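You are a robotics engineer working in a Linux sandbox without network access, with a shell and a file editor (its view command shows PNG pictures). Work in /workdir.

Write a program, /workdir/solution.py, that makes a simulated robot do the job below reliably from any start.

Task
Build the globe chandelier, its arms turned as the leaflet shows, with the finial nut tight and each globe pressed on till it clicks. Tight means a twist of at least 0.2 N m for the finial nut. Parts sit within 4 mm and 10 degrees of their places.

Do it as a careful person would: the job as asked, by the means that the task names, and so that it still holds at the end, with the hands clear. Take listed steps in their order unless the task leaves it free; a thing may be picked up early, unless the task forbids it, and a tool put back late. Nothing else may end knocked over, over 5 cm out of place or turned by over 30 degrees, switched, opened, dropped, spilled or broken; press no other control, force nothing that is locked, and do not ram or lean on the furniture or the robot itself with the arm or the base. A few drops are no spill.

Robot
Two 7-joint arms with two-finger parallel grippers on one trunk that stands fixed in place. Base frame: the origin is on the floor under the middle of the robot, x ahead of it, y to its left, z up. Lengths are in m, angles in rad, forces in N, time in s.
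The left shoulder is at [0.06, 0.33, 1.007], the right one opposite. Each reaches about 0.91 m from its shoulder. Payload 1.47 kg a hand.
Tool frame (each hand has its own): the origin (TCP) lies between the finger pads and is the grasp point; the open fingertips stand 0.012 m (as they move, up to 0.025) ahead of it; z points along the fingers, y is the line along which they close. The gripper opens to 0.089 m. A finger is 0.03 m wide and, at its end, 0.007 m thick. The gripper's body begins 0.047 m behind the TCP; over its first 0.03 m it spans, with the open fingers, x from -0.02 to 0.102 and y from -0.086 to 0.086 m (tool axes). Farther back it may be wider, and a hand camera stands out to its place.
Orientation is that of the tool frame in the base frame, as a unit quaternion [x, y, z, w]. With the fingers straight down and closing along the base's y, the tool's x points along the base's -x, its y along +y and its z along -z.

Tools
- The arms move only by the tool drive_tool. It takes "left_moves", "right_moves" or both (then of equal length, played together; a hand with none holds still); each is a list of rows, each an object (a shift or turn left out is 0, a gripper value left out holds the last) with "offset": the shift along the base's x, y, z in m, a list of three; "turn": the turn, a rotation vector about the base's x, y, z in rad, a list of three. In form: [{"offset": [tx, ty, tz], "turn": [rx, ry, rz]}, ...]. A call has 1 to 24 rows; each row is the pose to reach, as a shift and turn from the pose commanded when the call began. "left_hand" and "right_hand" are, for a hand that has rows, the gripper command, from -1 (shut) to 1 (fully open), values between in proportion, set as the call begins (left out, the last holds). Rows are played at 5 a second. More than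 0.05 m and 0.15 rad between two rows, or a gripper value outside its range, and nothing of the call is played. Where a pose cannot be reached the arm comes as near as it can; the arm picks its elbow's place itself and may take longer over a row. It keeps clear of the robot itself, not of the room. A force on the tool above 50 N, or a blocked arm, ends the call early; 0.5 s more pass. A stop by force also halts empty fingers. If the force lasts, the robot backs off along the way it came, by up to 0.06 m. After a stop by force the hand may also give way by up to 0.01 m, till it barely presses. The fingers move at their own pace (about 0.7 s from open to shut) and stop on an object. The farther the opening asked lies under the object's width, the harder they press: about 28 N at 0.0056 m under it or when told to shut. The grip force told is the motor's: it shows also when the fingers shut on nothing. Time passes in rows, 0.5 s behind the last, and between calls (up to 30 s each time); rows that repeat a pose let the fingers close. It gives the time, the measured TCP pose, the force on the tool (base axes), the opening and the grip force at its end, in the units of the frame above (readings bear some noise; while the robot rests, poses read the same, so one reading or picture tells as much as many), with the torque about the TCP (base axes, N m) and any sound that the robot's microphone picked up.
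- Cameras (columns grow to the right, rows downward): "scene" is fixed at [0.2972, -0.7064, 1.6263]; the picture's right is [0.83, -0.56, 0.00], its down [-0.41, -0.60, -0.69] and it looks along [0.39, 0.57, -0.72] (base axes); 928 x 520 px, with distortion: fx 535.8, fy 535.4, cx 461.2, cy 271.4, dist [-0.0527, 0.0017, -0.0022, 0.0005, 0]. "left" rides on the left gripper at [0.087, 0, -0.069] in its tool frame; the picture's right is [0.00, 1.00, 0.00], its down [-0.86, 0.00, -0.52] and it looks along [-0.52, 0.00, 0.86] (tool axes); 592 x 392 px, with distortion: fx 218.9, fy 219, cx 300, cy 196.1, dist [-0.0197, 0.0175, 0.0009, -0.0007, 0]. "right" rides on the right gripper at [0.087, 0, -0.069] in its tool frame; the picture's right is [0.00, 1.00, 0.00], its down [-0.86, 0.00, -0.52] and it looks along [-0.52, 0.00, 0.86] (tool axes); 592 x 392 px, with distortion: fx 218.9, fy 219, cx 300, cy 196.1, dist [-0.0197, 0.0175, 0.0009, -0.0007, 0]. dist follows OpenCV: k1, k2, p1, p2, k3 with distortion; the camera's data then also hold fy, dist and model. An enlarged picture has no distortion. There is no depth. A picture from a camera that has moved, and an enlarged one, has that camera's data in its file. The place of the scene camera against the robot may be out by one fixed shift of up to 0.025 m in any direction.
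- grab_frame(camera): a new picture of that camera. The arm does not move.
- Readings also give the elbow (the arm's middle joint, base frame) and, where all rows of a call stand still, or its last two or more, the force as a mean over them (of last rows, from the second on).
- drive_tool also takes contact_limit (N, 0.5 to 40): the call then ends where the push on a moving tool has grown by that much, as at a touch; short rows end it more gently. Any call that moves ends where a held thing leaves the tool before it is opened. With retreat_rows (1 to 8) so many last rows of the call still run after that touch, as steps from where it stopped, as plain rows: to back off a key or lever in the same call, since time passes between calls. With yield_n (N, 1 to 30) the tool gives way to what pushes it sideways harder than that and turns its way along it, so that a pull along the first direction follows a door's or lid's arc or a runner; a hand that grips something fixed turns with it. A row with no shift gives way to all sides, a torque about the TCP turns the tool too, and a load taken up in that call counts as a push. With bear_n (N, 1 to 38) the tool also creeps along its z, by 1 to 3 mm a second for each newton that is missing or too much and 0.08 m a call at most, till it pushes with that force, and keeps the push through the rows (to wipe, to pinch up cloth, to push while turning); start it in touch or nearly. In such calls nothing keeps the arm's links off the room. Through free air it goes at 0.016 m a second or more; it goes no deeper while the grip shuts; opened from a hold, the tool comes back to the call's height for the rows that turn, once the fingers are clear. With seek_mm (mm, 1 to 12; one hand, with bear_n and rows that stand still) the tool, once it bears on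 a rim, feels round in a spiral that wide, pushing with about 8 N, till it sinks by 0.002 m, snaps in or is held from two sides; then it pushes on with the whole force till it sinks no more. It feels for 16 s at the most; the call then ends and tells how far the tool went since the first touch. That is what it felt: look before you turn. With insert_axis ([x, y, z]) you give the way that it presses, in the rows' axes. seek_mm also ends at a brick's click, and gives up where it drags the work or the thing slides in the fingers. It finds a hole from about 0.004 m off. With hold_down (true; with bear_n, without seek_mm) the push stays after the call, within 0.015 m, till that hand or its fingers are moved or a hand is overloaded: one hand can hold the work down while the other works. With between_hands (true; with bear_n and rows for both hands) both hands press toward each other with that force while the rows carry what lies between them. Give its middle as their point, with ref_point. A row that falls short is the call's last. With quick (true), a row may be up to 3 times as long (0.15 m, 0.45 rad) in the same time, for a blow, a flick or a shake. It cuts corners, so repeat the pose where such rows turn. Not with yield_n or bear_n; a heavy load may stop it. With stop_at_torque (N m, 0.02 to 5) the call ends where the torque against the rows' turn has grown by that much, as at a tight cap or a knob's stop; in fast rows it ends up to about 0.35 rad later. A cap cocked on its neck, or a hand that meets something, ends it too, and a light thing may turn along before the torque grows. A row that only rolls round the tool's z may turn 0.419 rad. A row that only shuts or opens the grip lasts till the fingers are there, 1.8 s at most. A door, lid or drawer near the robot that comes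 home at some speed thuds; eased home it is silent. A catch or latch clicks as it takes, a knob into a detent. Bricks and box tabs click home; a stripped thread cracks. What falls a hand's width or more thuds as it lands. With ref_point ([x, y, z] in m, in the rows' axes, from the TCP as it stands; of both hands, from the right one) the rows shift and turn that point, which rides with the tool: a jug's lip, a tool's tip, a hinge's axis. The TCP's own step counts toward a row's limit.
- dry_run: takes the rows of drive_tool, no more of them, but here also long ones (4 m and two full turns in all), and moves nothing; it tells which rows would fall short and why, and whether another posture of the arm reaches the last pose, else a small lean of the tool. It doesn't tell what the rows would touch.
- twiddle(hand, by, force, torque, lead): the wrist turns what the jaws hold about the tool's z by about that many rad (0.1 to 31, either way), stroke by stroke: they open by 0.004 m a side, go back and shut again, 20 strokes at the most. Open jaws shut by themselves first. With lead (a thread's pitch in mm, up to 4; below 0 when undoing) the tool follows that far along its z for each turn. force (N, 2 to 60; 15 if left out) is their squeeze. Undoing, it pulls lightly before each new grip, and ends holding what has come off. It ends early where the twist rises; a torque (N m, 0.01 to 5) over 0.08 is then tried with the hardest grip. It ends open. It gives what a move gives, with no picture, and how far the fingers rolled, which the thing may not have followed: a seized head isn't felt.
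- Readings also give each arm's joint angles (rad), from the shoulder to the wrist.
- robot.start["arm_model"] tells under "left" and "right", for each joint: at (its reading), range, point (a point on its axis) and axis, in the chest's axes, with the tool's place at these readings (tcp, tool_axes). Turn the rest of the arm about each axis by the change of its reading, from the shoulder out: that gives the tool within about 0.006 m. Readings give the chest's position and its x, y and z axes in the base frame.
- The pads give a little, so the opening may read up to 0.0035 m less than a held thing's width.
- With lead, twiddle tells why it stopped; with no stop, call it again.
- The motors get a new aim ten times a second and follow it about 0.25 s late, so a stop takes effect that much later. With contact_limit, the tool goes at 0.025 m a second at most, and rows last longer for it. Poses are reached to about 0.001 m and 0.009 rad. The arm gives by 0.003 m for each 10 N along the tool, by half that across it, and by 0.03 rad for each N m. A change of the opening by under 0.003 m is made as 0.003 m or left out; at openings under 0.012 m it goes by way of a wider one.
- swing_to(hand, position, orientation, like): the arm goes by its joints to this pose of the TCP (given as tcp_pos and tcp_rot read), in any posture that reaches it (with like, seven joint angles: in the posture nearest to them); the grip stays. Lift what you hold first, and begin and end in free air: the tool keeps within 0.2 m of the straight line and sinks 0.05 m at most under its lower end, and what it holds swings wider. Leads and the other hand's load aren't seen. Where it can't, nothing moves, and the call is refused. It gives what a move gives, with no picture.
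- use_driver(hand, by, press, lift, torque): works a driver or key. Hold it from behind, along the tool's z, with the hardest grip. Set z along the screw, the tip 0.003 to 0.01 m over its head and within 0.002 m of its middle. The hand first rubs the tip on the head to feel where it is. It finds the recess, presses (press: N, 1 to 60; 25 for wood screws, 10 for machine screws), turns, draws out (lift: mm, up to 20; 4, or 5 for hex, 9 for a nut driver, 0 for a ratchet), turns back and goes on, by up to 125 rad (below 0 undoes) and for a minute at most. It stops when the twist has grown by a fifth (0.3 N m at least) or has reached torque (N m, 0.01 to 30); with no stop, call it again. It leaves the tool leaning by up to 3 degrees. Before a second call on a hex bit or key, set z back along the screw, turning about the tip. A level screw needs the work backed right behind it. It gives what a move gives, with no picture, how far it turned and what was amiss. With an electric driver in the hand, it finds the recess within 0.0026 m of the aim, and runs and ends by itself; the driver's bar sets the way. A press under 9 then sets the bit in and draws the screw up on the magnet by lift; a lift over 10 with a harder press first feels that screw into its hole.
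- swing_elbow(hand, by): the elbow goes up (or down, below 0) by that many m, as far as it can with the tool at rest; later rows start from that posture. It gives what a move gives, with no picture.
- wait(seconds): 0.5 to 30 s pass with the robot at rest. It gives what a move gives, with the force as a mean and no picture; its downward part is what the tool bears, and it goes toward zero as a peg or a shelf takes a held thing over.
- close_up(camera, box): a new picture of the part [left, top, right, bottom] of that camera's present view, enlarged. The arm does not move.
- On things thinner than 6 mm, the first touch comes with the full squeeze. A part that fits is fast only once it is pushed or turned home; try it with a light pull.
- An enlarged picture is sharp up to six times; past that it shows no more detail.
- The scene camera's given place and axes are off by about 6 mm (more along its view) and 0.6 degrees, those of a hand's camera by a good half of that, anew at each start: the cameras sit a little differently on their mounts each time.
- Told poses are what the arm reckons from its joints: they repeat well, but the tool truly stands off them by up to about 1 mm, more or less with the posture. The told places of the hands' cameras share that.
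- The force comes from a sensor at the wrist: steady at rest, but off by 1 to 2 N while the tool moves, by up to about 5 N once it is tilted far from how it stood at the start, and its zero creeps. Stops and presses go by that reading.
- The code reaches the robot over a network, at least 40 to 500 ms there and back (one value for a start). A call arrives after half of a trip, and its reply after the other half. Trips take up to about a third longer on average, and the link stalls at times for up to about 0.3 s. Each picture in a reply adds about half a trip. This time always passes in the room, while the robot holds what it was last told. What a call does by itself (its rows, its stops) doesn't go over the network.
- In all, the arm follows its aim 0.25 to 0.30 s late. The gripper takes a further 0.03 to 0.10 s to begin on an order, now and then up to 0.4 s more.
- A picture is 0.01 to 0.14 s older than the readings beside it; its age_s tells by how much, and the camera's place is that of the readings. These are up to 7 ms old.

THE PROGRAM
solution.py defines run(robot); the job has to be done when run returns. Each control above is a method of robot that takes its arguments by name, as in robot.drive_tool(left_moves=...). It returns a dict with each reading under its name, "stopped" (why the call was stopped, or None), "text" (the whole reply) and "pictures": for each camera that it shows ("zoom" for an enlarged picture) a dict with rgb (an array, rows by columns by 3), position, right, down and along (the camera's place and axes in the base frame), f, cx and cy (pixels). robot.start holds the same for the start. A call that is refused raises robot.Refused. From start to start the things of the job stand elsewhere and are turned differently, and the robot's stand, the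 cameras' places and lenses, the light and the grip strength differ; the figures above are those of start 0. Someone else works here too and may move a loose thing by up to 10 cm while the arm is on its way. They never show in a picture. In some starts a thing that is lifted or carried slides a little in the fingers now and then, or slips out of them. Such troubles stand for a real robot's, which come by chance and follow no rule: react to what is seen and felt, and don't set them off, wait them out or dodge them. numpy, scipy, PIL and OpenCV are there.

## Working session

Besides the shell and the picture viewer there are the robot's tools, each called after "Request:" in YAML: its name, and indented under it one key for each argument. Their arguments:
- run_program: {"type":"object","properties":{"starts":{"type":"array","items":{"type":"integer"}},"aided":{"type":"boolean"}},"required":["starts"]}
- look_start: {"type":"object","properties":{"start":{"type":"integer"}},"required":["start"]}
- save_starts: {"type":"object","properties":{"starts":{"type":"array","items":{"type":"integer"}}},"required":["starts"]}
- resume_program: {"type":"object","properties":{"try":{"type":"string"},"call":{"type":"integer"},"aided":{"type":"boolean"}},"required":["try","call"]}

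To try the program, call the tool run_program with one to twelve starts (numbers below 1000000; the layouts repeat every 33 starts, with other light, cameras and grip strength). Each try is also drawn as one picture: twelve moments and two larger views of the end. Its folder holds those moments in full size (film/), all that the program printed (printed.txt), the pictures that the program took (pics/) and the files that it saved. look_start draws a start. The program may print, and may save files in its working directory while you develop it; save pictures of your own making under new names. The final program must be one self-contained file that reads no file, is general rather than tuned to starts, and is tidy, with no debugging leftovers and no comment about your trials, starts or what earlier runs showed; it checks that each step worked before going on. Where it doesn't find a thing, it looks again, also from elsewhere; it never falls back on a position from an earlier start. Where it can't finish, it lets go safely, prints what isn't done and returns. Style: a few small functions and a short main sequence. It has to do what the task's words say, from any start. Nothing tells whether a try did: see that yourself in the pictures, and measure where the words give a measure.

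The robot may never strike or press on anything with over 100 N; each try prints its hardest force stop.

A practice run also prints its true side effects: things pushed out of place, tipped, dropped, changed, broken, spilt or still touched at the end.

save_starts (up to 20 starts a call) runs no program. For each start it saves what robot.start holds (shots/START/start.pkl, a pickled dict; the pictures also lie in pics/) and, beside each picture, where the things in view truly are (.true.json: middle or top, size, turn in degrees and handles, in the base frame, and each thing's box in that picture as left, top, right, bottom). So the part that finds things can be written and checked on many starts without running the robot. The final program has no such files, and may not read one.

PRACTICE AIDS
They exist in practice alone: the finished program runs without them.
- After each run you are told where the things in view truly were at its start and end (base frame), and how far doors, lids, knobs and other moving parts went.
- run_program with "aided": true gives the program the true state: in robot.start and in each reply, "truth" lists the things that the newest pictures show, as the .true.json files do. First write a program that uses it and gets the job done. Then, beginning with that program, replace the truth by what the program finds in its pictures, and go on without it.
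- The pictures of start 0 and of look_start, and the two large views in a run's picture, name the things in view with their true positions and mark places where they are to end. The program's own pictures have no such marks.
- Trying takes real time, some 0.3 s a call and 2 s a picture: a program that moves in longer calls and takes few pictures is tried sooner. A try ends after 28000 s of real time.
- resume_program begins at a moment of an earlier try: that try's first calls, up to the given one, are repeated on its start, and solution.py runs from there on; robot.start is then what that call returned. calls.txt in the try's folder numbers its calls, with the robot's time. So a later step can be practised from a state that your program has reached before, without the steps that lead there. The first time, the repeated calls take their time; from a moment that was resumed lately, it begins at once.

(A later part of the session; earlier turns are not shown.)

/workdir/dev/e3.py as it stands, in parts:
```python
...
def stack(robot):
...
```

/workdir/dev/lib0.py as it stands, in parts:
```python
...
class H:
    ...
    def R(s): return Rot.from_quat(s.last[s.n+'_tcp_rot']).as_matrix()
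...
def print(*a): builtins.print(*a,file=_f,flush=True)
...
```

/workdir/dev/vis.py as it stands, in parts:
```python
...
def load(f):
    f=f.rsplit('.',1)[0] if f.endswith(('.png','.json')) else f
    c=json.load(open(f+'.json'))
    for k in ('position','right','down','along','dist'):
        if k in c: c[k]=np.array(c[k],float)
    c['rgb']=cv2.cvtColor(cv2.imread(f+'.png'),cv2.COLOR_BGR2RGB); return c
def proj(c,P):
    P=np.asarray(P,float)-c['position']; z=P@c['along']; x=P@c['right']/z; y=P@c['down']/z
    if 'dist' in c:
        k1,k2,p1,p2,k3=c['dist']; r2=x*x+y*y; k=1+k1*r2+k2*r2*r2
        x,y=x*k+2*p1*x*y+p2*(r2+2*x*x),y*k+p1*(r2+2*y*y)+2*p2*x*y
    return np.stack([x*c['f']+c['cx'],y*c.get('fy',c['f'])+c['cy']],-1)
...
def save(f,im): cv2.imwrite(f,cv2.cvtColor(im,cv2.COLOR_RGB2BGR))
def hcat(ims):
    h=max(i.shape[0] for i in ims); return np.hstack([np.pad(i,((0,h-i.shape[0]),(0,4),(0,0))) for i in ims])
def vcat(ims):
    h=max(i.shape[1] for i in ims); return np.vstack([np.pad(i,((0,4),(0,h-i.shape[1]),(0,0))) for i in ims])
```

```bash
cd /workdir
cat > /tmp/c.py <<'E'
import sys; sys.path.insert(0,'/workdir/dev')
from vis import *
import pickle
ims=[]
for s,c in [(1,'left'),(3,'left'),(5,'left'),(7,'left'),(10,'left'),(13,'left'),(1,'right'),(3,'right'),(8,'right'),(13,'right'),(15,'right'),(17,'right')]:
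    d=pickle.load(open(f'shots/{s}/start.pkl','rb')); ims.append(cv2.resize(d['pictures'][c]['rgb'],None,fx=.75,fy=.75,interpolation=cv2.INTER_AREA))
save('/tmp/a.png',vcat([hcat(ims[i:i+4]) for i in (0,4,8)]))
rows={}
for s in range(20):
    d=pickle.load(open(f'shots/{s}/start.pkl','rb'))
    for c in ('left','right'):
        p=d['pictures'][c]; im=cv2.GaussianBlur(p['rgb'].astype('f'),(0,0),0.8)
        def col(P):
            u=proj(p,P).round().astype(int)
            return im[u[1],u[0]] if 0<=u[0]<592 and 0<=u[1]<392 else np.zeros(3)
        tab=np.median([col([x,y,0.74]) for x in np.linspace(.5,.56,5) for y in (np.linspace(-.15,.15,9) if c=='left' else np.linspace(-.55,-.45,9))],0)
        rows.setdefault('table'+c,[]).append(tab)
        for t in json.load(open(f'shots/{s}/pics/000_{c}.true.json'))['things']:
            P=np.array(t['centre'])
            if 'stem' in t['name'] and c=='left': rows.setdefault('base',[]).append(col([P[0]-.05,P[1],.757]))
            if 'sleeve' in t['name'] and c=='right': rows.setdefault('sleeve',[]).append(col(P))
            if 'nut' in t['name'] and c=='right': rows.setdefault('nut',[]).append(col(P))
            if 'globe' in t['name'] and c=='right' and P[0]<.6 and P[1]<-.3: rows.setdefault('globe',[]).append(col(P)); rows.setdefault('tray',[]).append(col([.535,-.29,.75]))
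for k,v in rows.items(): print(k,' '.join('%d,%d,%d'%tuple(a) for a in v[:14]))
E
python3 /tmp/c.py
```

```text
tableleft 105,120,103 84,94,78 62,105,114 113,124,106 107,123,107 112,122,104 106,121,107 93,109,91 98,110,93 101,118,104 108,122,103 100,113,96 104,118,98 99,116,100
base 243,200,112 185,148,80 136,158,110 243,189,103 238,196,110 231,185,104 208,165,92 225,180,93 205,162,86 245,216,135 249,203,113 219,169,87 209,164,83 205,164,87
tableright 90,105,89 96,113,98 77,91,84 90,102,88 81,99,88 96,111,96 106,127,115 94,117,100 111,129,112 75,86,74 89,101,86 81,93,80 90,102,85 91,108,92
sleeve 30,29,27 50,49,45 14,15,13 33,33,31 26,27,26 57,58,59 34,32,32 35,35,34 33,35,34 30,31,29 53,53,51 52,51,50 33,39,34 36,41,36
globe 215,217,207 254,254,253 202,201,198 225,217,214 211,210,202 236,236,232 254,254,254 251,254,254 254,254,253 214,207,200 233,227,219 230,226,224 223,216,209 228,230,228
tray 170,146,109 207,180,137 140,121,97 164,137,103 116,103,79 179,151,115 221,192,151 129,114,83 217,182,137 166,135,98 191,157,117 171,138,103 186,155,114 181,153,114
nut 196,170,108 248,231,168 127,100,55 156,124,76 175,150,98 158,133,90 169,136,82 188,177,124 239,214,146 56,47,33 204,169,111 51,50,51 169,130,77 192,156,93
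```

View /tmp/a.png

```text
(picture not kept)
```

```bash
mkdir -p /workdir/src; cd /workdir
cat > src/a_parts.py <<'E'
"""Build the globe chandelier as its leaflet shows.

Order: stem, long arm, sleeve, medium arm (+60 degrees seen from above), sleeve,
short arm (+120 degrees), finial nut, six globes.  Parts are found by colour in the
hand cameras and measured by fitting their outlines to the edges in enlarged pictures.
"""
import itertools
from dataclasses import dataclass

import cv2
import numpy as np
from scipy.spatial.transform import Rotation

TABLE = 0.74                        # height of the table top
UP = np.array([0.0, 0.0, 1.0])
DEG = np.pi / 180


def heading(angle):
    return np.array([np.cos(angle), np.sin(angle), 0.0])


def turn(vector):
    return Rotation.from_rotvec(vector).as_matrix()


def wrap(angle, period=2 * np.pi):
    return (angle + period / 2) % period - period / 2


# ---------------------------------------------------------------- shapes of the parts
# A shape is a list of convex pieces (point sets, in m); later pieces hide earlier ones.

def lathe(profile, x=0.0, sides=48, phase=0.0):
    """Points of a turned piece; the profile lists (radius, height) in mm."""
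    a = phase + np.arange(sides) * 2 * np.pi / sides
    return np.array([(x + r * np.cos(t) / 1000, r * np.sin(t) / 1000, z / 1000)
                     for r, z in profile for t in a])


def hexagon(profile):
    """Like lathe, for (width across flats, height); two flats face along x."""
    return lathe([(w / np.sqrt(3), z) for w, z in profile], sides=6, phase=30 * DEG)


def block(xs, ys, zs):
    return np.array(list(itertools.product(xs, ys, zs)), float)


def socket_shape(x=0.0):
    return [lathe([(14, 0), (14, 21.3), (13.3, 22)], x), lathe([(7, 22), (7, 37), (5, 41)], x),
            lathe([(5, 41)], x)]


def arm_shape(reach):
    bar = block((-reach, reach), (-0.006, 0.006), (0.004, 0.016))
    hub = [lathe([(16.3, 0), (16.3, 20)]), lathe([(16.3, 20)]), hexagon([(14.7, 20)])]
    return [bar] + hub + socket_shape(-reach) + socket_shape(reach)


STEM_SHAPE = [lathe([(78, 0), (78, 14)], sides=96), lathe([(12, 30), (12, 60)]),
              hexagon([(14, 60), (14, 175)]), hexagon([(14, 175), (10, 180)]),
              lathe([(4, 180), (4, 188), (3, 190)])]
SLEEVE_SHAPE = [lathe([(12, 0), (12, 30)]), lathe([(12, 30)]), lathe([(8.5, 30)])]
NUT_SHAPE = [lathe([(13.5, 0), (13.5, 15), (9, 22.5), (5, 25), (0, 26)])]
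GLOBE_SHAPE = [lathe([(26.5 * np.cos(a), 24.5 + 26.5 * np.sin(a))
                      for a in np.arange(-66, 91, 6) * DEG], sides=60)]
E
cat > src/b_vision.py <<'E'


# ---------------------------------------------------------------- pictures and fitting

def finger_shape(gap):
    """Rough outline of what the gripper hides from its own camera, in the tool frame."""
    tip, half = 0.025 - 0.013 * (gap / 0.089) ** 3, gap / 2
    pieces = [block((-0.02, 0.022), (-0.06, 0.06), (-0.06, -0.046))]
    for side in (-1, 1):
        pad = block((-0.015, 0.015), (half, half + 0.008), (tip, tip - 0.04))
        back = block((-0.015, 0.015), (half + 0.004, half + 0.017), (tip - 0.017, tip - 0.04))
        link = np.vstack([block((-0.017, 0.017), (half + 0.006, half + 0.028), (tip - 0.036,)),
                          block((-0.017, 0.017), (0.014, 0.06 + half * 0.6), (-0.055,))])
        pieces += [piece * (1, side, 1) for piece in (pad, back, link)]
    return pieces


class View:
    """One picture, with the camera's place put right by `fix` (shift and turn in its own axes)."""

    def __init__(self, picture, fix=np.zeros(6), blind=()):
        self.picture, self.rgb, self.fix = picture, picture["rgb"], fix
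        self.told = np.array([picture[k] for k in ("right", "down", "along")], float)
        self.blind, self.tensors = blind, {}

    def pixels(self, points, fix=None):
        fix = self.fix if fix is None else fix
        pic = self.picture
        p = ((points - pic["position"]) @ self.told.T - fix[:3]) @ turn(fix[3:])
        depth = np.maximum(p[..., 2], 0.005)
        x, y = p[..., 0] / depth, p[..., 1] / depth
        k1, k2, p1, p2, _ = pic.get("dist", np.zeros(5))
        r2 = np.minimum(x * x + y * y, 4.0)
        k = 1 + k1 * r2 + k2 * r2 * r2
        x, y = (x * k + 2 * p1 * x * y + p2 * (r2 + 2 * x * x),
                y * k + 2 * p2 * x * y + p1 * (r2 + 2 * y * y))
        return np.stack([x * pic["f"] + pic["cx"], y * pic.get("fy", pic["f"]) + pic["cy"]], -1)

    def cover(self, pieces, mask=None):
        """Mask of the pixels that these pieces (base frame) cover."""
        mask = np.zeros(self.rgb.shape[:2], np.uint8) if mask is None else mask
        for piece in pieces:
            corners = np.clip(self.pixels(piece), -1e5, 1e5).round().astype(np.int32)
            cv2.fillConvexPoly(mask, cv2.convexHull(corners), 1)
        return mask

    def edge_strength(self, pixels, normals, blur):
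        """How strong an edge lies across each normal at these pixels, from 0 to 1."""
        if blur not in self.tensors:
            soft = cv2.GaussianBlur(np.sqrt(self.rgb.astype(np.float32) + 8), (0, 0), blur)
            gy, gx = np.gradient(soft * np.sqrt(blur * blur + 1), axis=(0, 1))
            self.tensors[blur] = np.dstack([(a * b).sum(2) for a, b in ((gx, gx), (gx, gy), (gy, gy))])
        xx, xy, yy = cv2.remap(self.tensors[blur], pixels.astype(np.float32), None,
                               cv2.INTER_LINEAR).transpose(2, 0, 1)
        across = xx * normals[:, 0] ** 2 + 2 * xy * normals[:, 0] * normals[:, 1] + yy * normals[:, 1] ** 2
        across = np.maximum(across, 0)
        strength = np.maximum(np.sqrt(across) - np.sqrt(np.maximum(xx + yy - across, 0)), 0)
        return strength / (strength + 0.25)


def outline(view, shape, place, fix=None):
    """Points (part frame) along the visible outlines of a placed shape, and their image normals."""
    rot, pos = place
    hidden = cv2.dilate(view.cover(view.blind), np.ones((5, 5), np.uint8))
    height, width = hidden.shape
    points, normals = [], []
    for piece in reversed(shape):
        pixels = view.pixels(piece @ rot.T + pos, fix)
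        ring = cv2.convexHull(pixels.astype(np.float32), returnPoints=False)[:, 0]
        ring = np.append(ring, ring[0])
        steps = np.diff(pixels[ring], axis=0)
        run = np.append(0, np.cumsum(np.linalg.norm(steps, axis=1) + 1e-9))
        at = np.linspace(0, run[-1], int(np.clip(run[-1] / 4, 8, 300)), endpoint=False) + 0.5
        side = np.minimum(np.searchsorted(run, at) - 1, len(steps) - 1)
        spots = np.stack([np.interp(at, run, piece[ring, k]) for k in range(3)], 1)
        u, v = view.pixels(spots @ rot.T + pos, fix).round().astype(int).T
        seen = (u > 3) & (v > 3) & (u < width - 4) & (v < height - 4)
        seen[seen] = hidden[v[seen], u[seen]] == 0
        points.append(spots[seen])
        normals.append((steps[side] @ [[0, -1], [1, 0]] / np.diff(run)[side, None])[seen])
        cv2.fillConvexPoly(hidden, np.clip(pixels[ring], -1e5, 1e5).round().astype(np.int32), 1)
    return np.vstack(points), np.vstack(normals)


def traced(view, shape, model, x):
    """Outline pixels of model(x) = (rot, pos, camera fix), their normals and their slopes by x."""
    rot, pos, fix = model(x)
    points, normals = outline(view, shape, (rot, pos), fix)

    def pixels(y):
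        rot, pos, fix = model(y)
        return view.pixels(points @ rot.T + pos, fix)

    here = pixels(x)
    slopes = np.stack([(pixels(x + d) - here) / 1e-5 for d in np.eye(len(x)) * 1e-5], -1)
    return here, normals, slopes


def search(view, shape, model, x, span):
    """The best match on a grid round x, reaching `span` each way."""
    for span in (np.array(span), np.array(span) / 4):
        here, normals, slopes = traced(view, shape, model, x)
        if len(here) < 10:
            break
        grid = block(*[np.linspace(-s, s, 17 if s else 1) for s in span[:3]])
        step = np.abs(slopes[..., :3] * span[:3] / 8).max(1).mean(0).max()
        moved = here + np.einsum("nik,gk->gni", slopes[..., :3], grid)
        score = view.edge_strength(moved, normals, float(np.clip(round(step * 0.6), 1, 6))).mean(1)
        x = x + np.pad(grid[score.argmax()], (0, len(x) - 3))
    return x


def refine(views, shape, model, x, spread, reach=(5, 3, 2, 1.5, 1.5)):
    """Pull the outline onto the nearest edges.  Returns x and the share of it that lies on one."""
    start, offsets = x.copy(), np.arange(-8, 8.01, 0.25)
    for width in reach:
        rows, misses, weights = [], [], []
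        for view in views:
            here, normals, slopes = traced(view, shape, model, x)
            if len(here) < 10:
                return x, 0.0
            strength = view.edge_strength(here + offsets[:, None, None] * normals, normals, 1.2)
            peak = (strength > np.roll(strength, 1, 0)) & (strength >= np.roll(strength, -1, 0))
            best = (strength * peak * np.exp(-0.5 * (offsets[:, None] / (1.5 * width)) ** 2)).argmax(0)
            rows.append(np.einsum("ni,nik->nk", normals, slopes))
            misses.append(offsets[best])
            weights.append(strength[best, np.arange(len(best))])
        rows, misses, weights = np.vstack(rows), np.concatenate(misses), np.concatenate(weights)
        step, prior = np.zeros(len(x)), np.diag(1 / np.square(spread))
        for _ in range(6):
            w = weights ** 2 / (1 + ((misses - rows @ step) / (0.5 * width)) ** 2) ** 2
            step = np.linalg.solve(rows.T @ (rows * w[:, None]) + prior,
                                   rows.T @ (w * misses) + prior @ (start - x))
        x = x + step
    return x, float(np.mean((np.abs(misses - rows @ step) < 2) & (weights > 0.25)))
E
cat > dev/vt.py <<'E'
import sys; sys.path.insert(0,'/workdir/dev')
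from vis import load, save, hcat, vcat
import glob, json
for _f in sorted(glob.glob('/workdir/src/[ab]*.py')): exec(open(_f).read())
np.set_printoptions(precision=4, suppress=True, linewidth=200)
MOUNT=np.array([[0,1,0],[-.857,0,-.5153],[-.5153,0,.857]])
def toolpose(p):
    A=np.array([p['right'],p['down'],p['along']]); R=A.T@MOUNT; return R,p['position']-R@np.array([0.087,0,-0.069])
def mk(f,gap=0.089,fix=np.zeros(6)):
    p=load(f); R,t=toolpose(p); return View(p,fix,[q@R.T+t for q in finger_shape(gap)])
def standing(z): return lambda x:(turn(x[2]*UP),np.array([x[0],x[1],z]),None)
def draw(v,shape,model,x,scale=1,blind=True):
    im=cv2.resize(v.rgb,None,fx=scale,fy=scale,interpolation=cv2.INTER_CUBIC)
    if blind:
        m=cv2.resize(v.cover(v.blind),None,fx=scale,fy=scale,interpolation=cv2.INTER_NEAREST)
        cs,_=cv2.findContours(m,cv2.RETR_LIST,cv2.CHAIN_APPROX_NONE); cv2.drawContours(im,cs,-1,(0,255,255),1)
    if shape is not None:
        h,n,_=traced(v,shape,model,x)
        for u in h: cv2.circle(im,tuple((((u+0.5)*scale-0.5)*16).round().astype(int)),14,(255,0,0),-1,cv2.LINE_AA,4)
    return im
E
cat > /tmp/t.py <<'E'
exec(open('/workdir/dev/vt.py').read())
import time
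d='runs/003_start0/pics/'; e='runs/005_start0/pics/'; g='runs/007_start0/pics/'
out=[]
def T(f,shape,z,x0,span,gap=0.089,spread=(.01,.01,.3)):
    v=mk(f,gap); m=standing(z); t=time.time()
    x=search(v,shape,m,np.array(x0,float),span); x,q=refine([v],shape,m,x,np.array(spread))
    print(f[-13:],x[:2],x[2]/DEG,q,round(time.time()-t,2)); out.append(draw(v,shape,m,x))
T(d+'008_left',arm_shape(.08),.74,[.675,.24,.1],[.006,.006,.1])
T(d+'009_zoom',arm_shape(.08),.74,[.675,.24,.1],[.006,.006,.1])
T(d+'010_zoom',arm_shape(.08),.74,[.675,.24,.14],[.006,.006,0])
T(d+'018_zoom',STEM_SHAPE,.74,[.742,.04,-73*DEG],[.006,.006,0])
T(d+'017_zoom',STEM_SHAPE,.74,[.739,.04,-70*DEG],[.006,.006,0])
T(d+'029_zoom',NUT_SHAPE,.74,[.76,-.46,0],[.006,.006,0])
T(d+'030_zoom',GLOBE_SHAPE,.75,[.739,-.335,0],[.006,.006,0])
T(e+'034_left',arm_shape(.15),.79,[.69,.314,-.03],[.006,.006,0.05],0.012)
T(e+'068_zoom',SLEEVE_SHAPE,.937,[.587,-.035,0],[.006,.006,0],0.024)
save('/tmp/a.png',vcat([hcat(out[i:i+3]) for i in (0,3,6)]))
E
python3 /tmp/t.py
```

```text
pics/008_left [0.6734 0.2418] 8.43481178629252 0.8861386138613861 0.31
pics/009_zoom [0.6741 0.2421] 8.872881727634446 0.8333333333333334 0.43
pics/010_zoom [0.6749 0.2441] 7.063348570235893 0.6013289036544851 0.13
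pics/018_zoom [0.7469 0.0414] -61.116227014416815 0.6778711484593838 0.1
pics/017_zoom [0.7443 0.0412] -61.51310686674749 0.7738095238095238 0.09
pics/029_zoom [ 0.7597 -0.4617] 7.239235024615018 0.7870967741935484 0.07
pics/030_zoom [ 0.7406 -0.3387] 0.6188551777187598 0.9957081545064378 0.09
pics/034_left [0.6908 0.3146] -2.1708523833081705 0.8552631578947368 0.23
pics/068_zoom [ 0.5881 -0.034 ] 0.4628861651695353 0.4631578947368421 0.09
```

View /tmp/a.png

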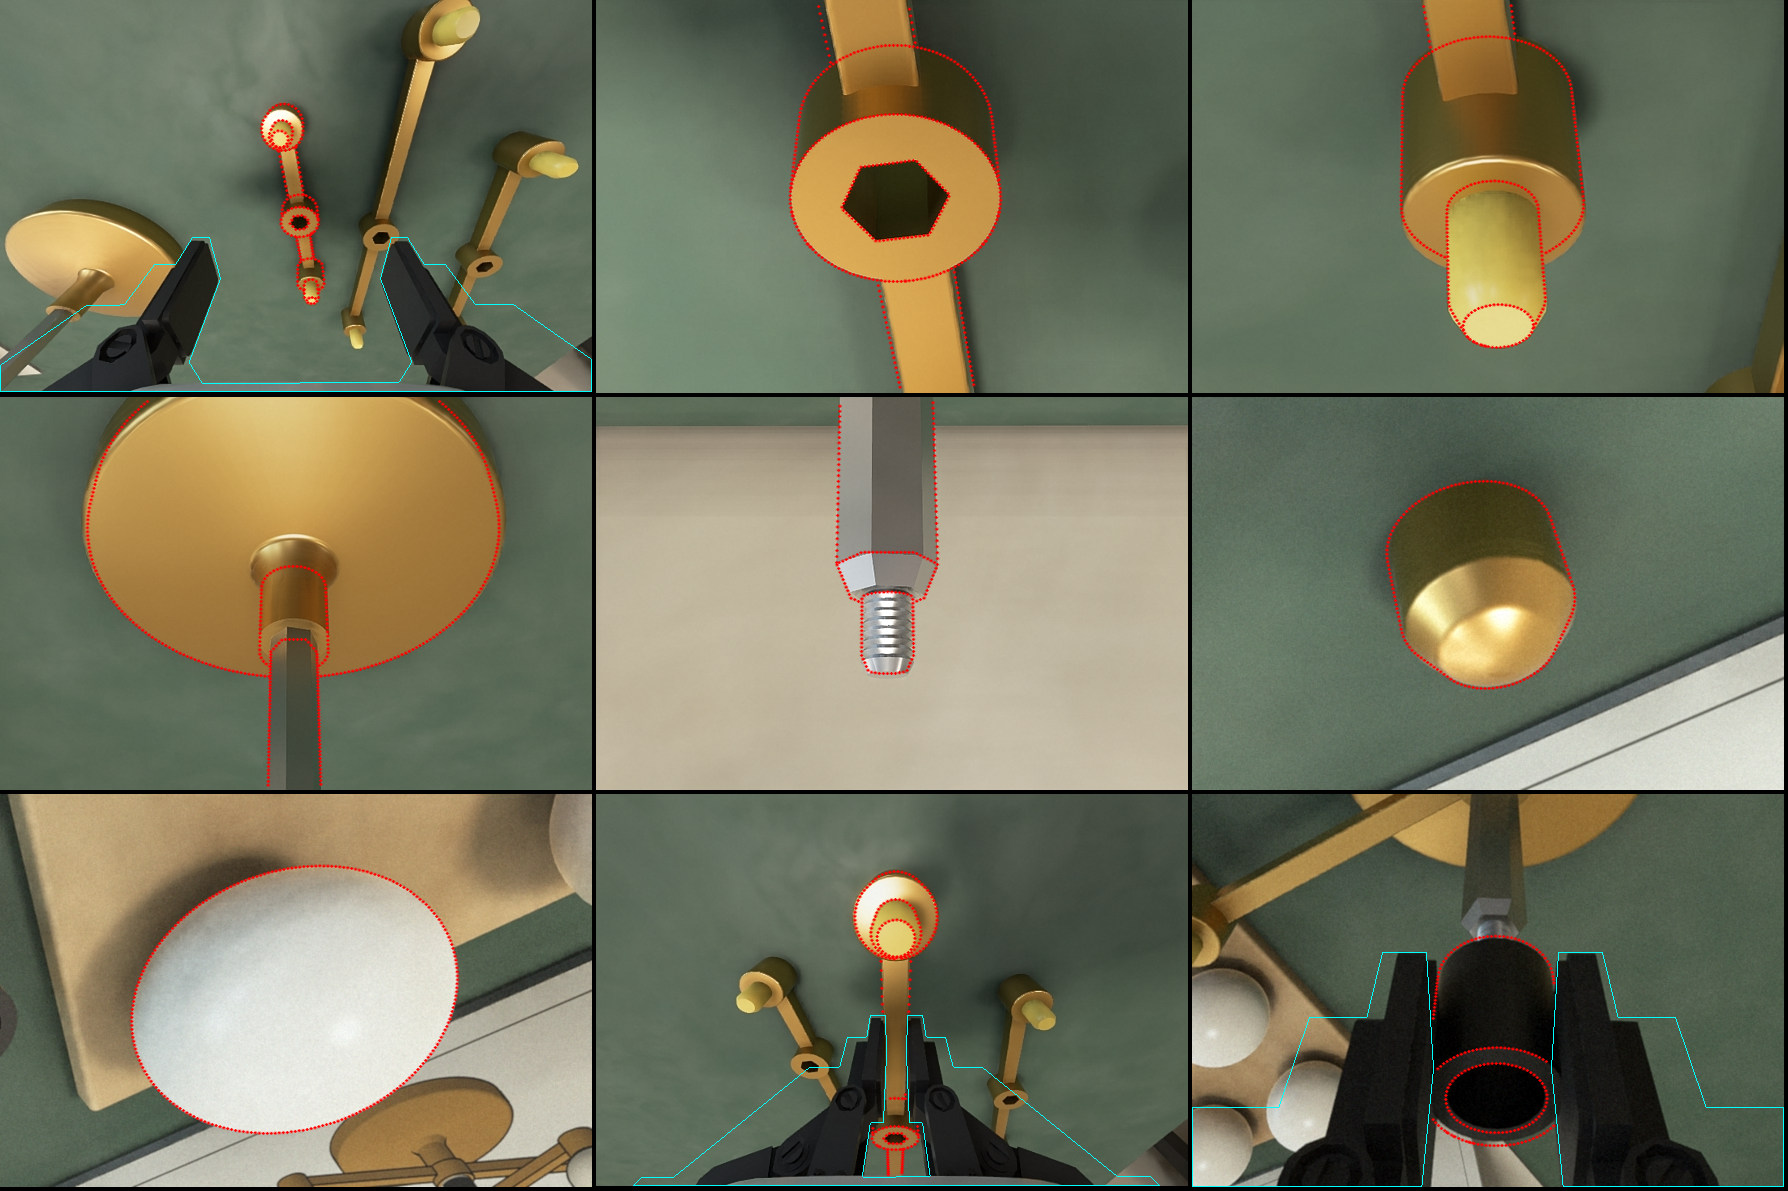

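```bash
cd /workdir && ls -la . dev src runs && cat src/a_parts.py src/b_vision.py
```

```text
.:
total 52
drwxr-xr-x  9 agent agent 4096 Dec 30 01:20 .
drwxr-xr-x 22 root  root  4096 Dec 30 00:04 ..
drwxr-xr-x  2 agent agent 4096 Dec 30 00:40 __pycache__
drwxr-xr-x  2 agent agent 4096 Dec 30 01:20 dev
drwxr-xr-x  2 agent agent 4096 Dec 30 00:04 pics
drwxr-xr-x  9 agent agent 4096 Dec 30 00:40 runs
drwxr-xr-x 22 agent agent 4096 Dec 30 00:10 shots
-rw-r--r--  1 agent agent 8967 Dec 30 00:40 solution.py
drwxr-xr-x  2 agent agent 4096 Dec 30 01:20 src
drwxr-xr-x  3 agent agent 4096 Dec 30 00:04 start0

dev:
total 44
drwxr-xr-x 2 agent agent 4096 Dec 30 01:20 .
drwxr-xr-x 9 agent agent 4096 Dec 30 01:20 ..
-rw-r--r-- 1 agent agent 1282 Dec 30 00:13 e1.py
-rw-r--r-- 1 agent agent 1808 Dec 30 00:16 e2.py
-rw-r--r-- 1 agent agent 3289 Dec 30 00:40 e3.py
-rw-r--r-- 1 agent agent 2235 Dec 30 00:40 e4.py
-rwxr-xr-x 1 agent agent  380 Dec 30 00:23 last.sh
-rw-r--r-- 1 agent agent 3443 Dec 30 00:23 lib0.py
-rw-r--r-- 1 agent agent  618 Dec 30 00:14 mont.py
-rw-r--r-- 1 agent agent 1629 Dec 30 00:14 vis.py
-rw-r--r-- 1 agent agent 1175 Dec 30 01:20 vt.py

runs:
total 36
drwxr-xr-x 9 agent agent 4096 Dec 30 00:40 .
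drwxr-xr-x 9 agent agent 4096 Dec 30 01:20 ..
drwxr-xr-x 4 agent agent 4096 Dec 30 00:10 002_start0
drwxr-xr-x 4 agent agent 4096 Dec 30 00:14 003_start0
drwxr-xr-x 4 agent agent 4096 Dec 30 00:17 004_start0
drwxr-xr-x 4 agent agent 4096 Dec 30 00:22 005_start0
drwxr-xr-x 4 agent agent 4096 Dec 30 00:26 006_start0
drwxr-xr-x 4 agent agent 4096 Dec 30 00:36 007_start0
drwxr-xr-x 4 agent agent 4096 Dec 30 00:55 008_start0

src:
total 20
drwxr-xr-x 2 agent agent 4096 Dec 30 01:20 .
drwxr-xr-x 9 agent agent 4096 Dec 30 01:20 ..
-rw-r--r-- 1 agent agent 2471 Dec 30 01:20 a_parts.py
-rw-r--r-- 1 agent agent 7092 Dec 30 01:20 b_vision.py
"""Build the globe chandelier as its leaflet shows.

Order: stem, long arm, sleeve, medium arm (+60 degrees seen from above), sleeve,
short arm (+120 degrees), finial nut, six globes.  Parts are found by colour in the
hand cameras and measured by fitting their outlines to the edges in enlarged pictures.
"""
import itertools
from dataclasses import dataclass

import cv2
import numpy as np
from scipy.spatial.transform import Rotation

TABLE = 0.74                        # height of the table top
UP = np.array([0.0, 0.0, 1.0])
DEG = np.pi / 180


def heading(angle):
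    return np.array([np.cos(angle), np.sin(angle), 0.0])


def turn(vector):
    return Rotation.from_rotvec(vector).as_matrix()


def wrap(angle, period=2 * np.pi):
    return (angle + period / 2) % period - period / 2


# ---------------------------------------------------------------- shapes of the parts
# A shape is a list of convex pieces (point sets, in m); later pieces hide earlier ones.

def lathe(profile, x=0.0, sides=48, phase=0.0):
    """Points of a turned piece; the profile lists (radius, height) in mm."""
    a = phase + np.arange(sides) * 2 * np.pi / sides
    return np.array([(x + r * np.cos(t) / 1000, r * np.sin(t) / 1000, z / 1000)
                     for r, z in profile for t in a])


def hexagon(profile):
    """Like lathe, for (width across flats, height); two flats face along x."""
    return lathe([(w / np.sqrt(3), z) for w, z in profile], sides=6, phase=30 * DEG)


def block(xs, ys, zs):
    return np.array(list(itertools.product(xs, ys, zs)), float)


def socket_shape(x=0.0):
    return [lathe([(14, 0), (14, 21.3), (13.3, 22)], x), lathe([(7, 22), (7, 37), (5, 41)], x),
            lathe([(5, 41)], x)]


def arm_shape(reach):
    bar = block((-reach, reach), (-0.006, 0.006), (0.004, 0.016))
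    hub = [lathe([(16.3, 0), (16.3, 20)]), lathe([(16.3, 20)]), hexagon([(14.7, 20)])]
    return [bar] + hub + socket_shape(-reach) + socket_shape(reach)


STEM_SHAPE = [lathe([(78, 0), (78, 14)], sides=96), lathe([(12, 30), (12, 60)]),
              hexagon([(14, 60), (14, 175)]), hexagon([(14, 175), (10, 180)]),
              lathe([(4, 180), (4, 188), (3, 190)])]
SLEEVE_SHAPE = [lathe([(12, 0), (12, 30)]), lathe([(12, 30)]), lathe([(8.5, 30)])]
NUT_SHAPE = [lathe([(13.5, 0), (13.5, 15), (9, 22.5), (5, 25), (0, 26)])]
GLOBE_SHAPE = [lathe([(26.5 * np.cos(a), 24.5 + 26.5 * np.sin(a))
                      for a in np.arange(-66, 91, 6) * DEG], sides=60)]


# ---------------------------------------------------------------- pictures and fitting

def finger_shape(gap):
    """Rough outline of what the gripper hides from its own camera, in the tool frame."""
    tip, half = 0.025 - 0.013 * (gap / 0.089) ** 3, gap / 2
    pieces = [block((-0.02, 0.022), (-0.06, 0.06), (-0.06, -0.046))]
    for side in (-1, 1):
        pad = block((-0.015, 0.015), (half, half + 0.008), (tip, tip - 0.04))
        back = block((-0.015, 0.015), (half + 0.004, half + 0.017), (tip - 0.017, tip - 0.04))
        link = np.vstack([block((-0.017, 0.017), (half + 0.006, half + 0.028), (tip - 0.036,)),
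                          block((-0.017, 0.017), (0.014, 0.06 + half * 0.6), (-0.055,))])
        pieces += [piece * (1, side, 1) for piece in (pad, back, link)]
    return pieces


class View:
    """One picture, with the camera's place put right by `fix` (shift and turn in its own axes)."""

    def __init__(self, picture, fix=np.zeros(6), blind=()):
        self.picture, self.rgb, self.fix = picture, picture["rgb"], fix
        self.told = np.array([picture[k] for k in ("right", "down", "along")], float)
        self.blind, self.tensors = blind, {}

    def pixels(self, points, fix=None):
        fix = self.fix if fix is None else fix
        pic = self.picture
        p = ((points - pic["position"]) @ self.told.T - fix[:3]) @ turn(fix[3:])
        depth = np.maximum(p[..., 2], 0.005)
        x, y = p[..., 0] / depth, p[..., 1] / depth
        k1, k2, p1, p2, _ = pic.get("dist", np.zeros(5))
        r2 = np.minimum(x * x + y * y, 4.0)
        k = 1 + k1 * r2 + k2 * r2 * r2
        x, y = (x * k + 2 * p1 * x * y + p2 * (r2 + 2 * x * x),
                y * k + 2 * p2 * x * y + p1 * (r2 + 2 * y * y))
        return np.stack([x * pic["f"] + pic["cx"], y * pic.get("fy", pic["f"]) + pic["cy"]], -1)

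    def cover(self, pieces, mask=None):
        """Mask of the pixels that these pieces (base frame) cover."""
        mask = np.zeros(self.rgb.shape[:2], np.uint8) if mask is None else mask
        for piece in pieces:
            corners = np.clip(self.pixels(piece), -1e5, 1e5).round().astype(np.int32)
            cv2.fillConvexPoly(mask, cv2.convexHull(corners), 1)
        return mask

    def edge_strength(self, pixels, normals, blur):
        """How strong an edge lies across each normal at these pixels, from 0 to 1."""
        if blur not in self.tensors:
            soft = cv2.GaussianBlur(np.sqrt(self.rgb.astype(np.float32) + 8), (0, 0), blur)
            gy, gx = np.gradient(soft * np.sqrt(blur * blur + 1), axis=(0, 1))
            self.tensors[blur] = np.dstack([(a * b).sum(2) for a, b in ((gx, gx), (gx, gy), (gy, gy))])
        xx, xy, yy = cv2.remap(self.tensors[blur], pixels.astype(np.float32), None,
                               cv2.INTER_LINEAR).transpose(2, 0, 1)
        across = xx * normals[:, 0] ** 2 + 2 * xy * normals[:, 0] * normals[:, 1] + yy * normals[:, 1] ** 2
        across = np.maximum(across, 0)
        strength = np.maximum(np.sqrt(across) - np.sqrt(np.maximum(xx + yy - across, 0)), 0)
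        return strength / (strength + 0.25)


def outline(view, shape, place, fix=None):
    """Points (part frame) along the visible outlines of a placed shape, and their image normals."""
    rot, pos = place
    hidden = cv2.dilate(view.cover(view.blind), np.ones((5, 5), np.uint8))
    height, width = hidden.shape
    points, normals = [], []
    for piece in reversed(shape):
        pixels = view.pixels(piece @ rot.T + pos, fix)
        ring = cv2.convexHull(pixels.astype(np.float32), returnPoints=False)[:, 0]
        ring = np.append(ring, ring[0])
        steps = np.diff(pixels[ring], axis=0)
        run = np.append(0, np.cumsum(np.linalg.norm(steps, axis=1) + 1e-9))
        at = np.linspace(0, run[-1], int(np.clip(run[-1] / 4, 8, 300)), endpoint=False) + 0.5
        side = np.minimum(np.searchsorted(run, at) - 1, len(steps) - 1)
        spots = np.stack([np.interp(at, run, piece[ring, k]) for k in range(3)], 1)
        u, v = view.pixels(spots @ rot.T + pos, fix).round().astype(int).T
        seen = (u > 3) & (v > 3) & (u < width - 4) & (v < height - 4)
        seen[seen] = hidden[v[seen], u[seen]] == 0
        points.append(spots[seen])
        normals.append((steps[side] @ [[0, -1], [1, 0]] / np.diff(run)[side, None])[seen])
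        cv2.fillConvexPoly(hidden, np.clip(pixels[ring], -1e5, 1e5).round().astype(np.int32), 1)
    return np.vstack(points), np.vstack(normals)


def traced(view, shape, model, x):
    """Outline pixels of model(x) = (rot, pos, camera fix), their normals and their slopes by x."""
    rot, pos, fix = model(x)
    points, normals = outline(view, shape, (rot, pos), fix)

    def pixels(y):
        rot, pos, fix = model(y)
        return view.pixels(points @ rot.T + pos, fix)

    here = pixels(x)
    slopes = np.stack([(pixels(x + d) - here) / 1e-5 for d in np.eye(len(x)) * 1e-5], -1)
    return here, normals, slopes


def search(view, shape, model, x, span):
    """The best match on a grid round x, reaching `span` each way."""
    for span in (np.array(span), np.array(span) / 4):
        here, normals, slopes = traced(view, shape, model, x)
        if len(here) < 10:
            break
        grid = block(*[np.linspace(-s, s, 17 if s else 1) for s in span[:3]])
        step = np.abs(slopes[..., :3] * span[:3] / 8).max(1).mean(0).max()
        moved = here + np.einsum("nik,gk->gni", slopes[..., :3], grid)
        score = view.edge_strength(moved, normals, float(np.clip(round(step * 0.6), 1, 6))).mean(1)
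        x = x + np.pad(grid[score.argmax()], (0, len(x) - 3))
    return x


def refine(views, shape, model, x, spread, reach=(5, 3, 2, 1.5, 1.5)):
    """Pull the outline onto the nearest edges.  Returns x and the share of it that lies on one."""
    start, offsets = x.copy(), np.arange(-8, 8.01, 0.25)
    for width in reach:
        rows, misses, weights = [], [], []
        for view in views:
            here, normals, slopes = traced(view, shape, model, x)
            if len(here) < 10:
                return x, 0.0
            strength = view.edge_strength(here + offsets[:, None, None] * normals, normals, 1.2)
            peak = (strength > np.roll(strength, 1, 0)) & (strength >= np.roll(strength, -1, 0))
            best = (strength * peak * np.exp(-0.5 * (offsets[:, None] / (1.5 * width)) ** 2)).argmax(0)
            rows.append(np.einsum("ni,nik->nk", normals, slopes))
            misses.append(offsets[best])
            weights.append(strength[best, np.arange(len(best))])
        rows, misses, weights = np.vstack(rows), np.concatenate(misses), np.concatenate(weights)
        step, prior = np.zeros(len(x)), np.diag(1 / np.square(spread))
        for _ in range(6):
            w = weights ** 2 / (1 + ((misses - rows @ step) / (0.5 * width)) ** 2) ** 2
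            step = np.linalg.solve(rows.T @ (rows * w[:, None]) + prior,
                                   rows.T @ (w * misses) + prior @ (start - x))
        x = x + step
    return x, float(np.mean((np.abs(misses - rows @ step) < 2) & (weights > 0.25)))
```

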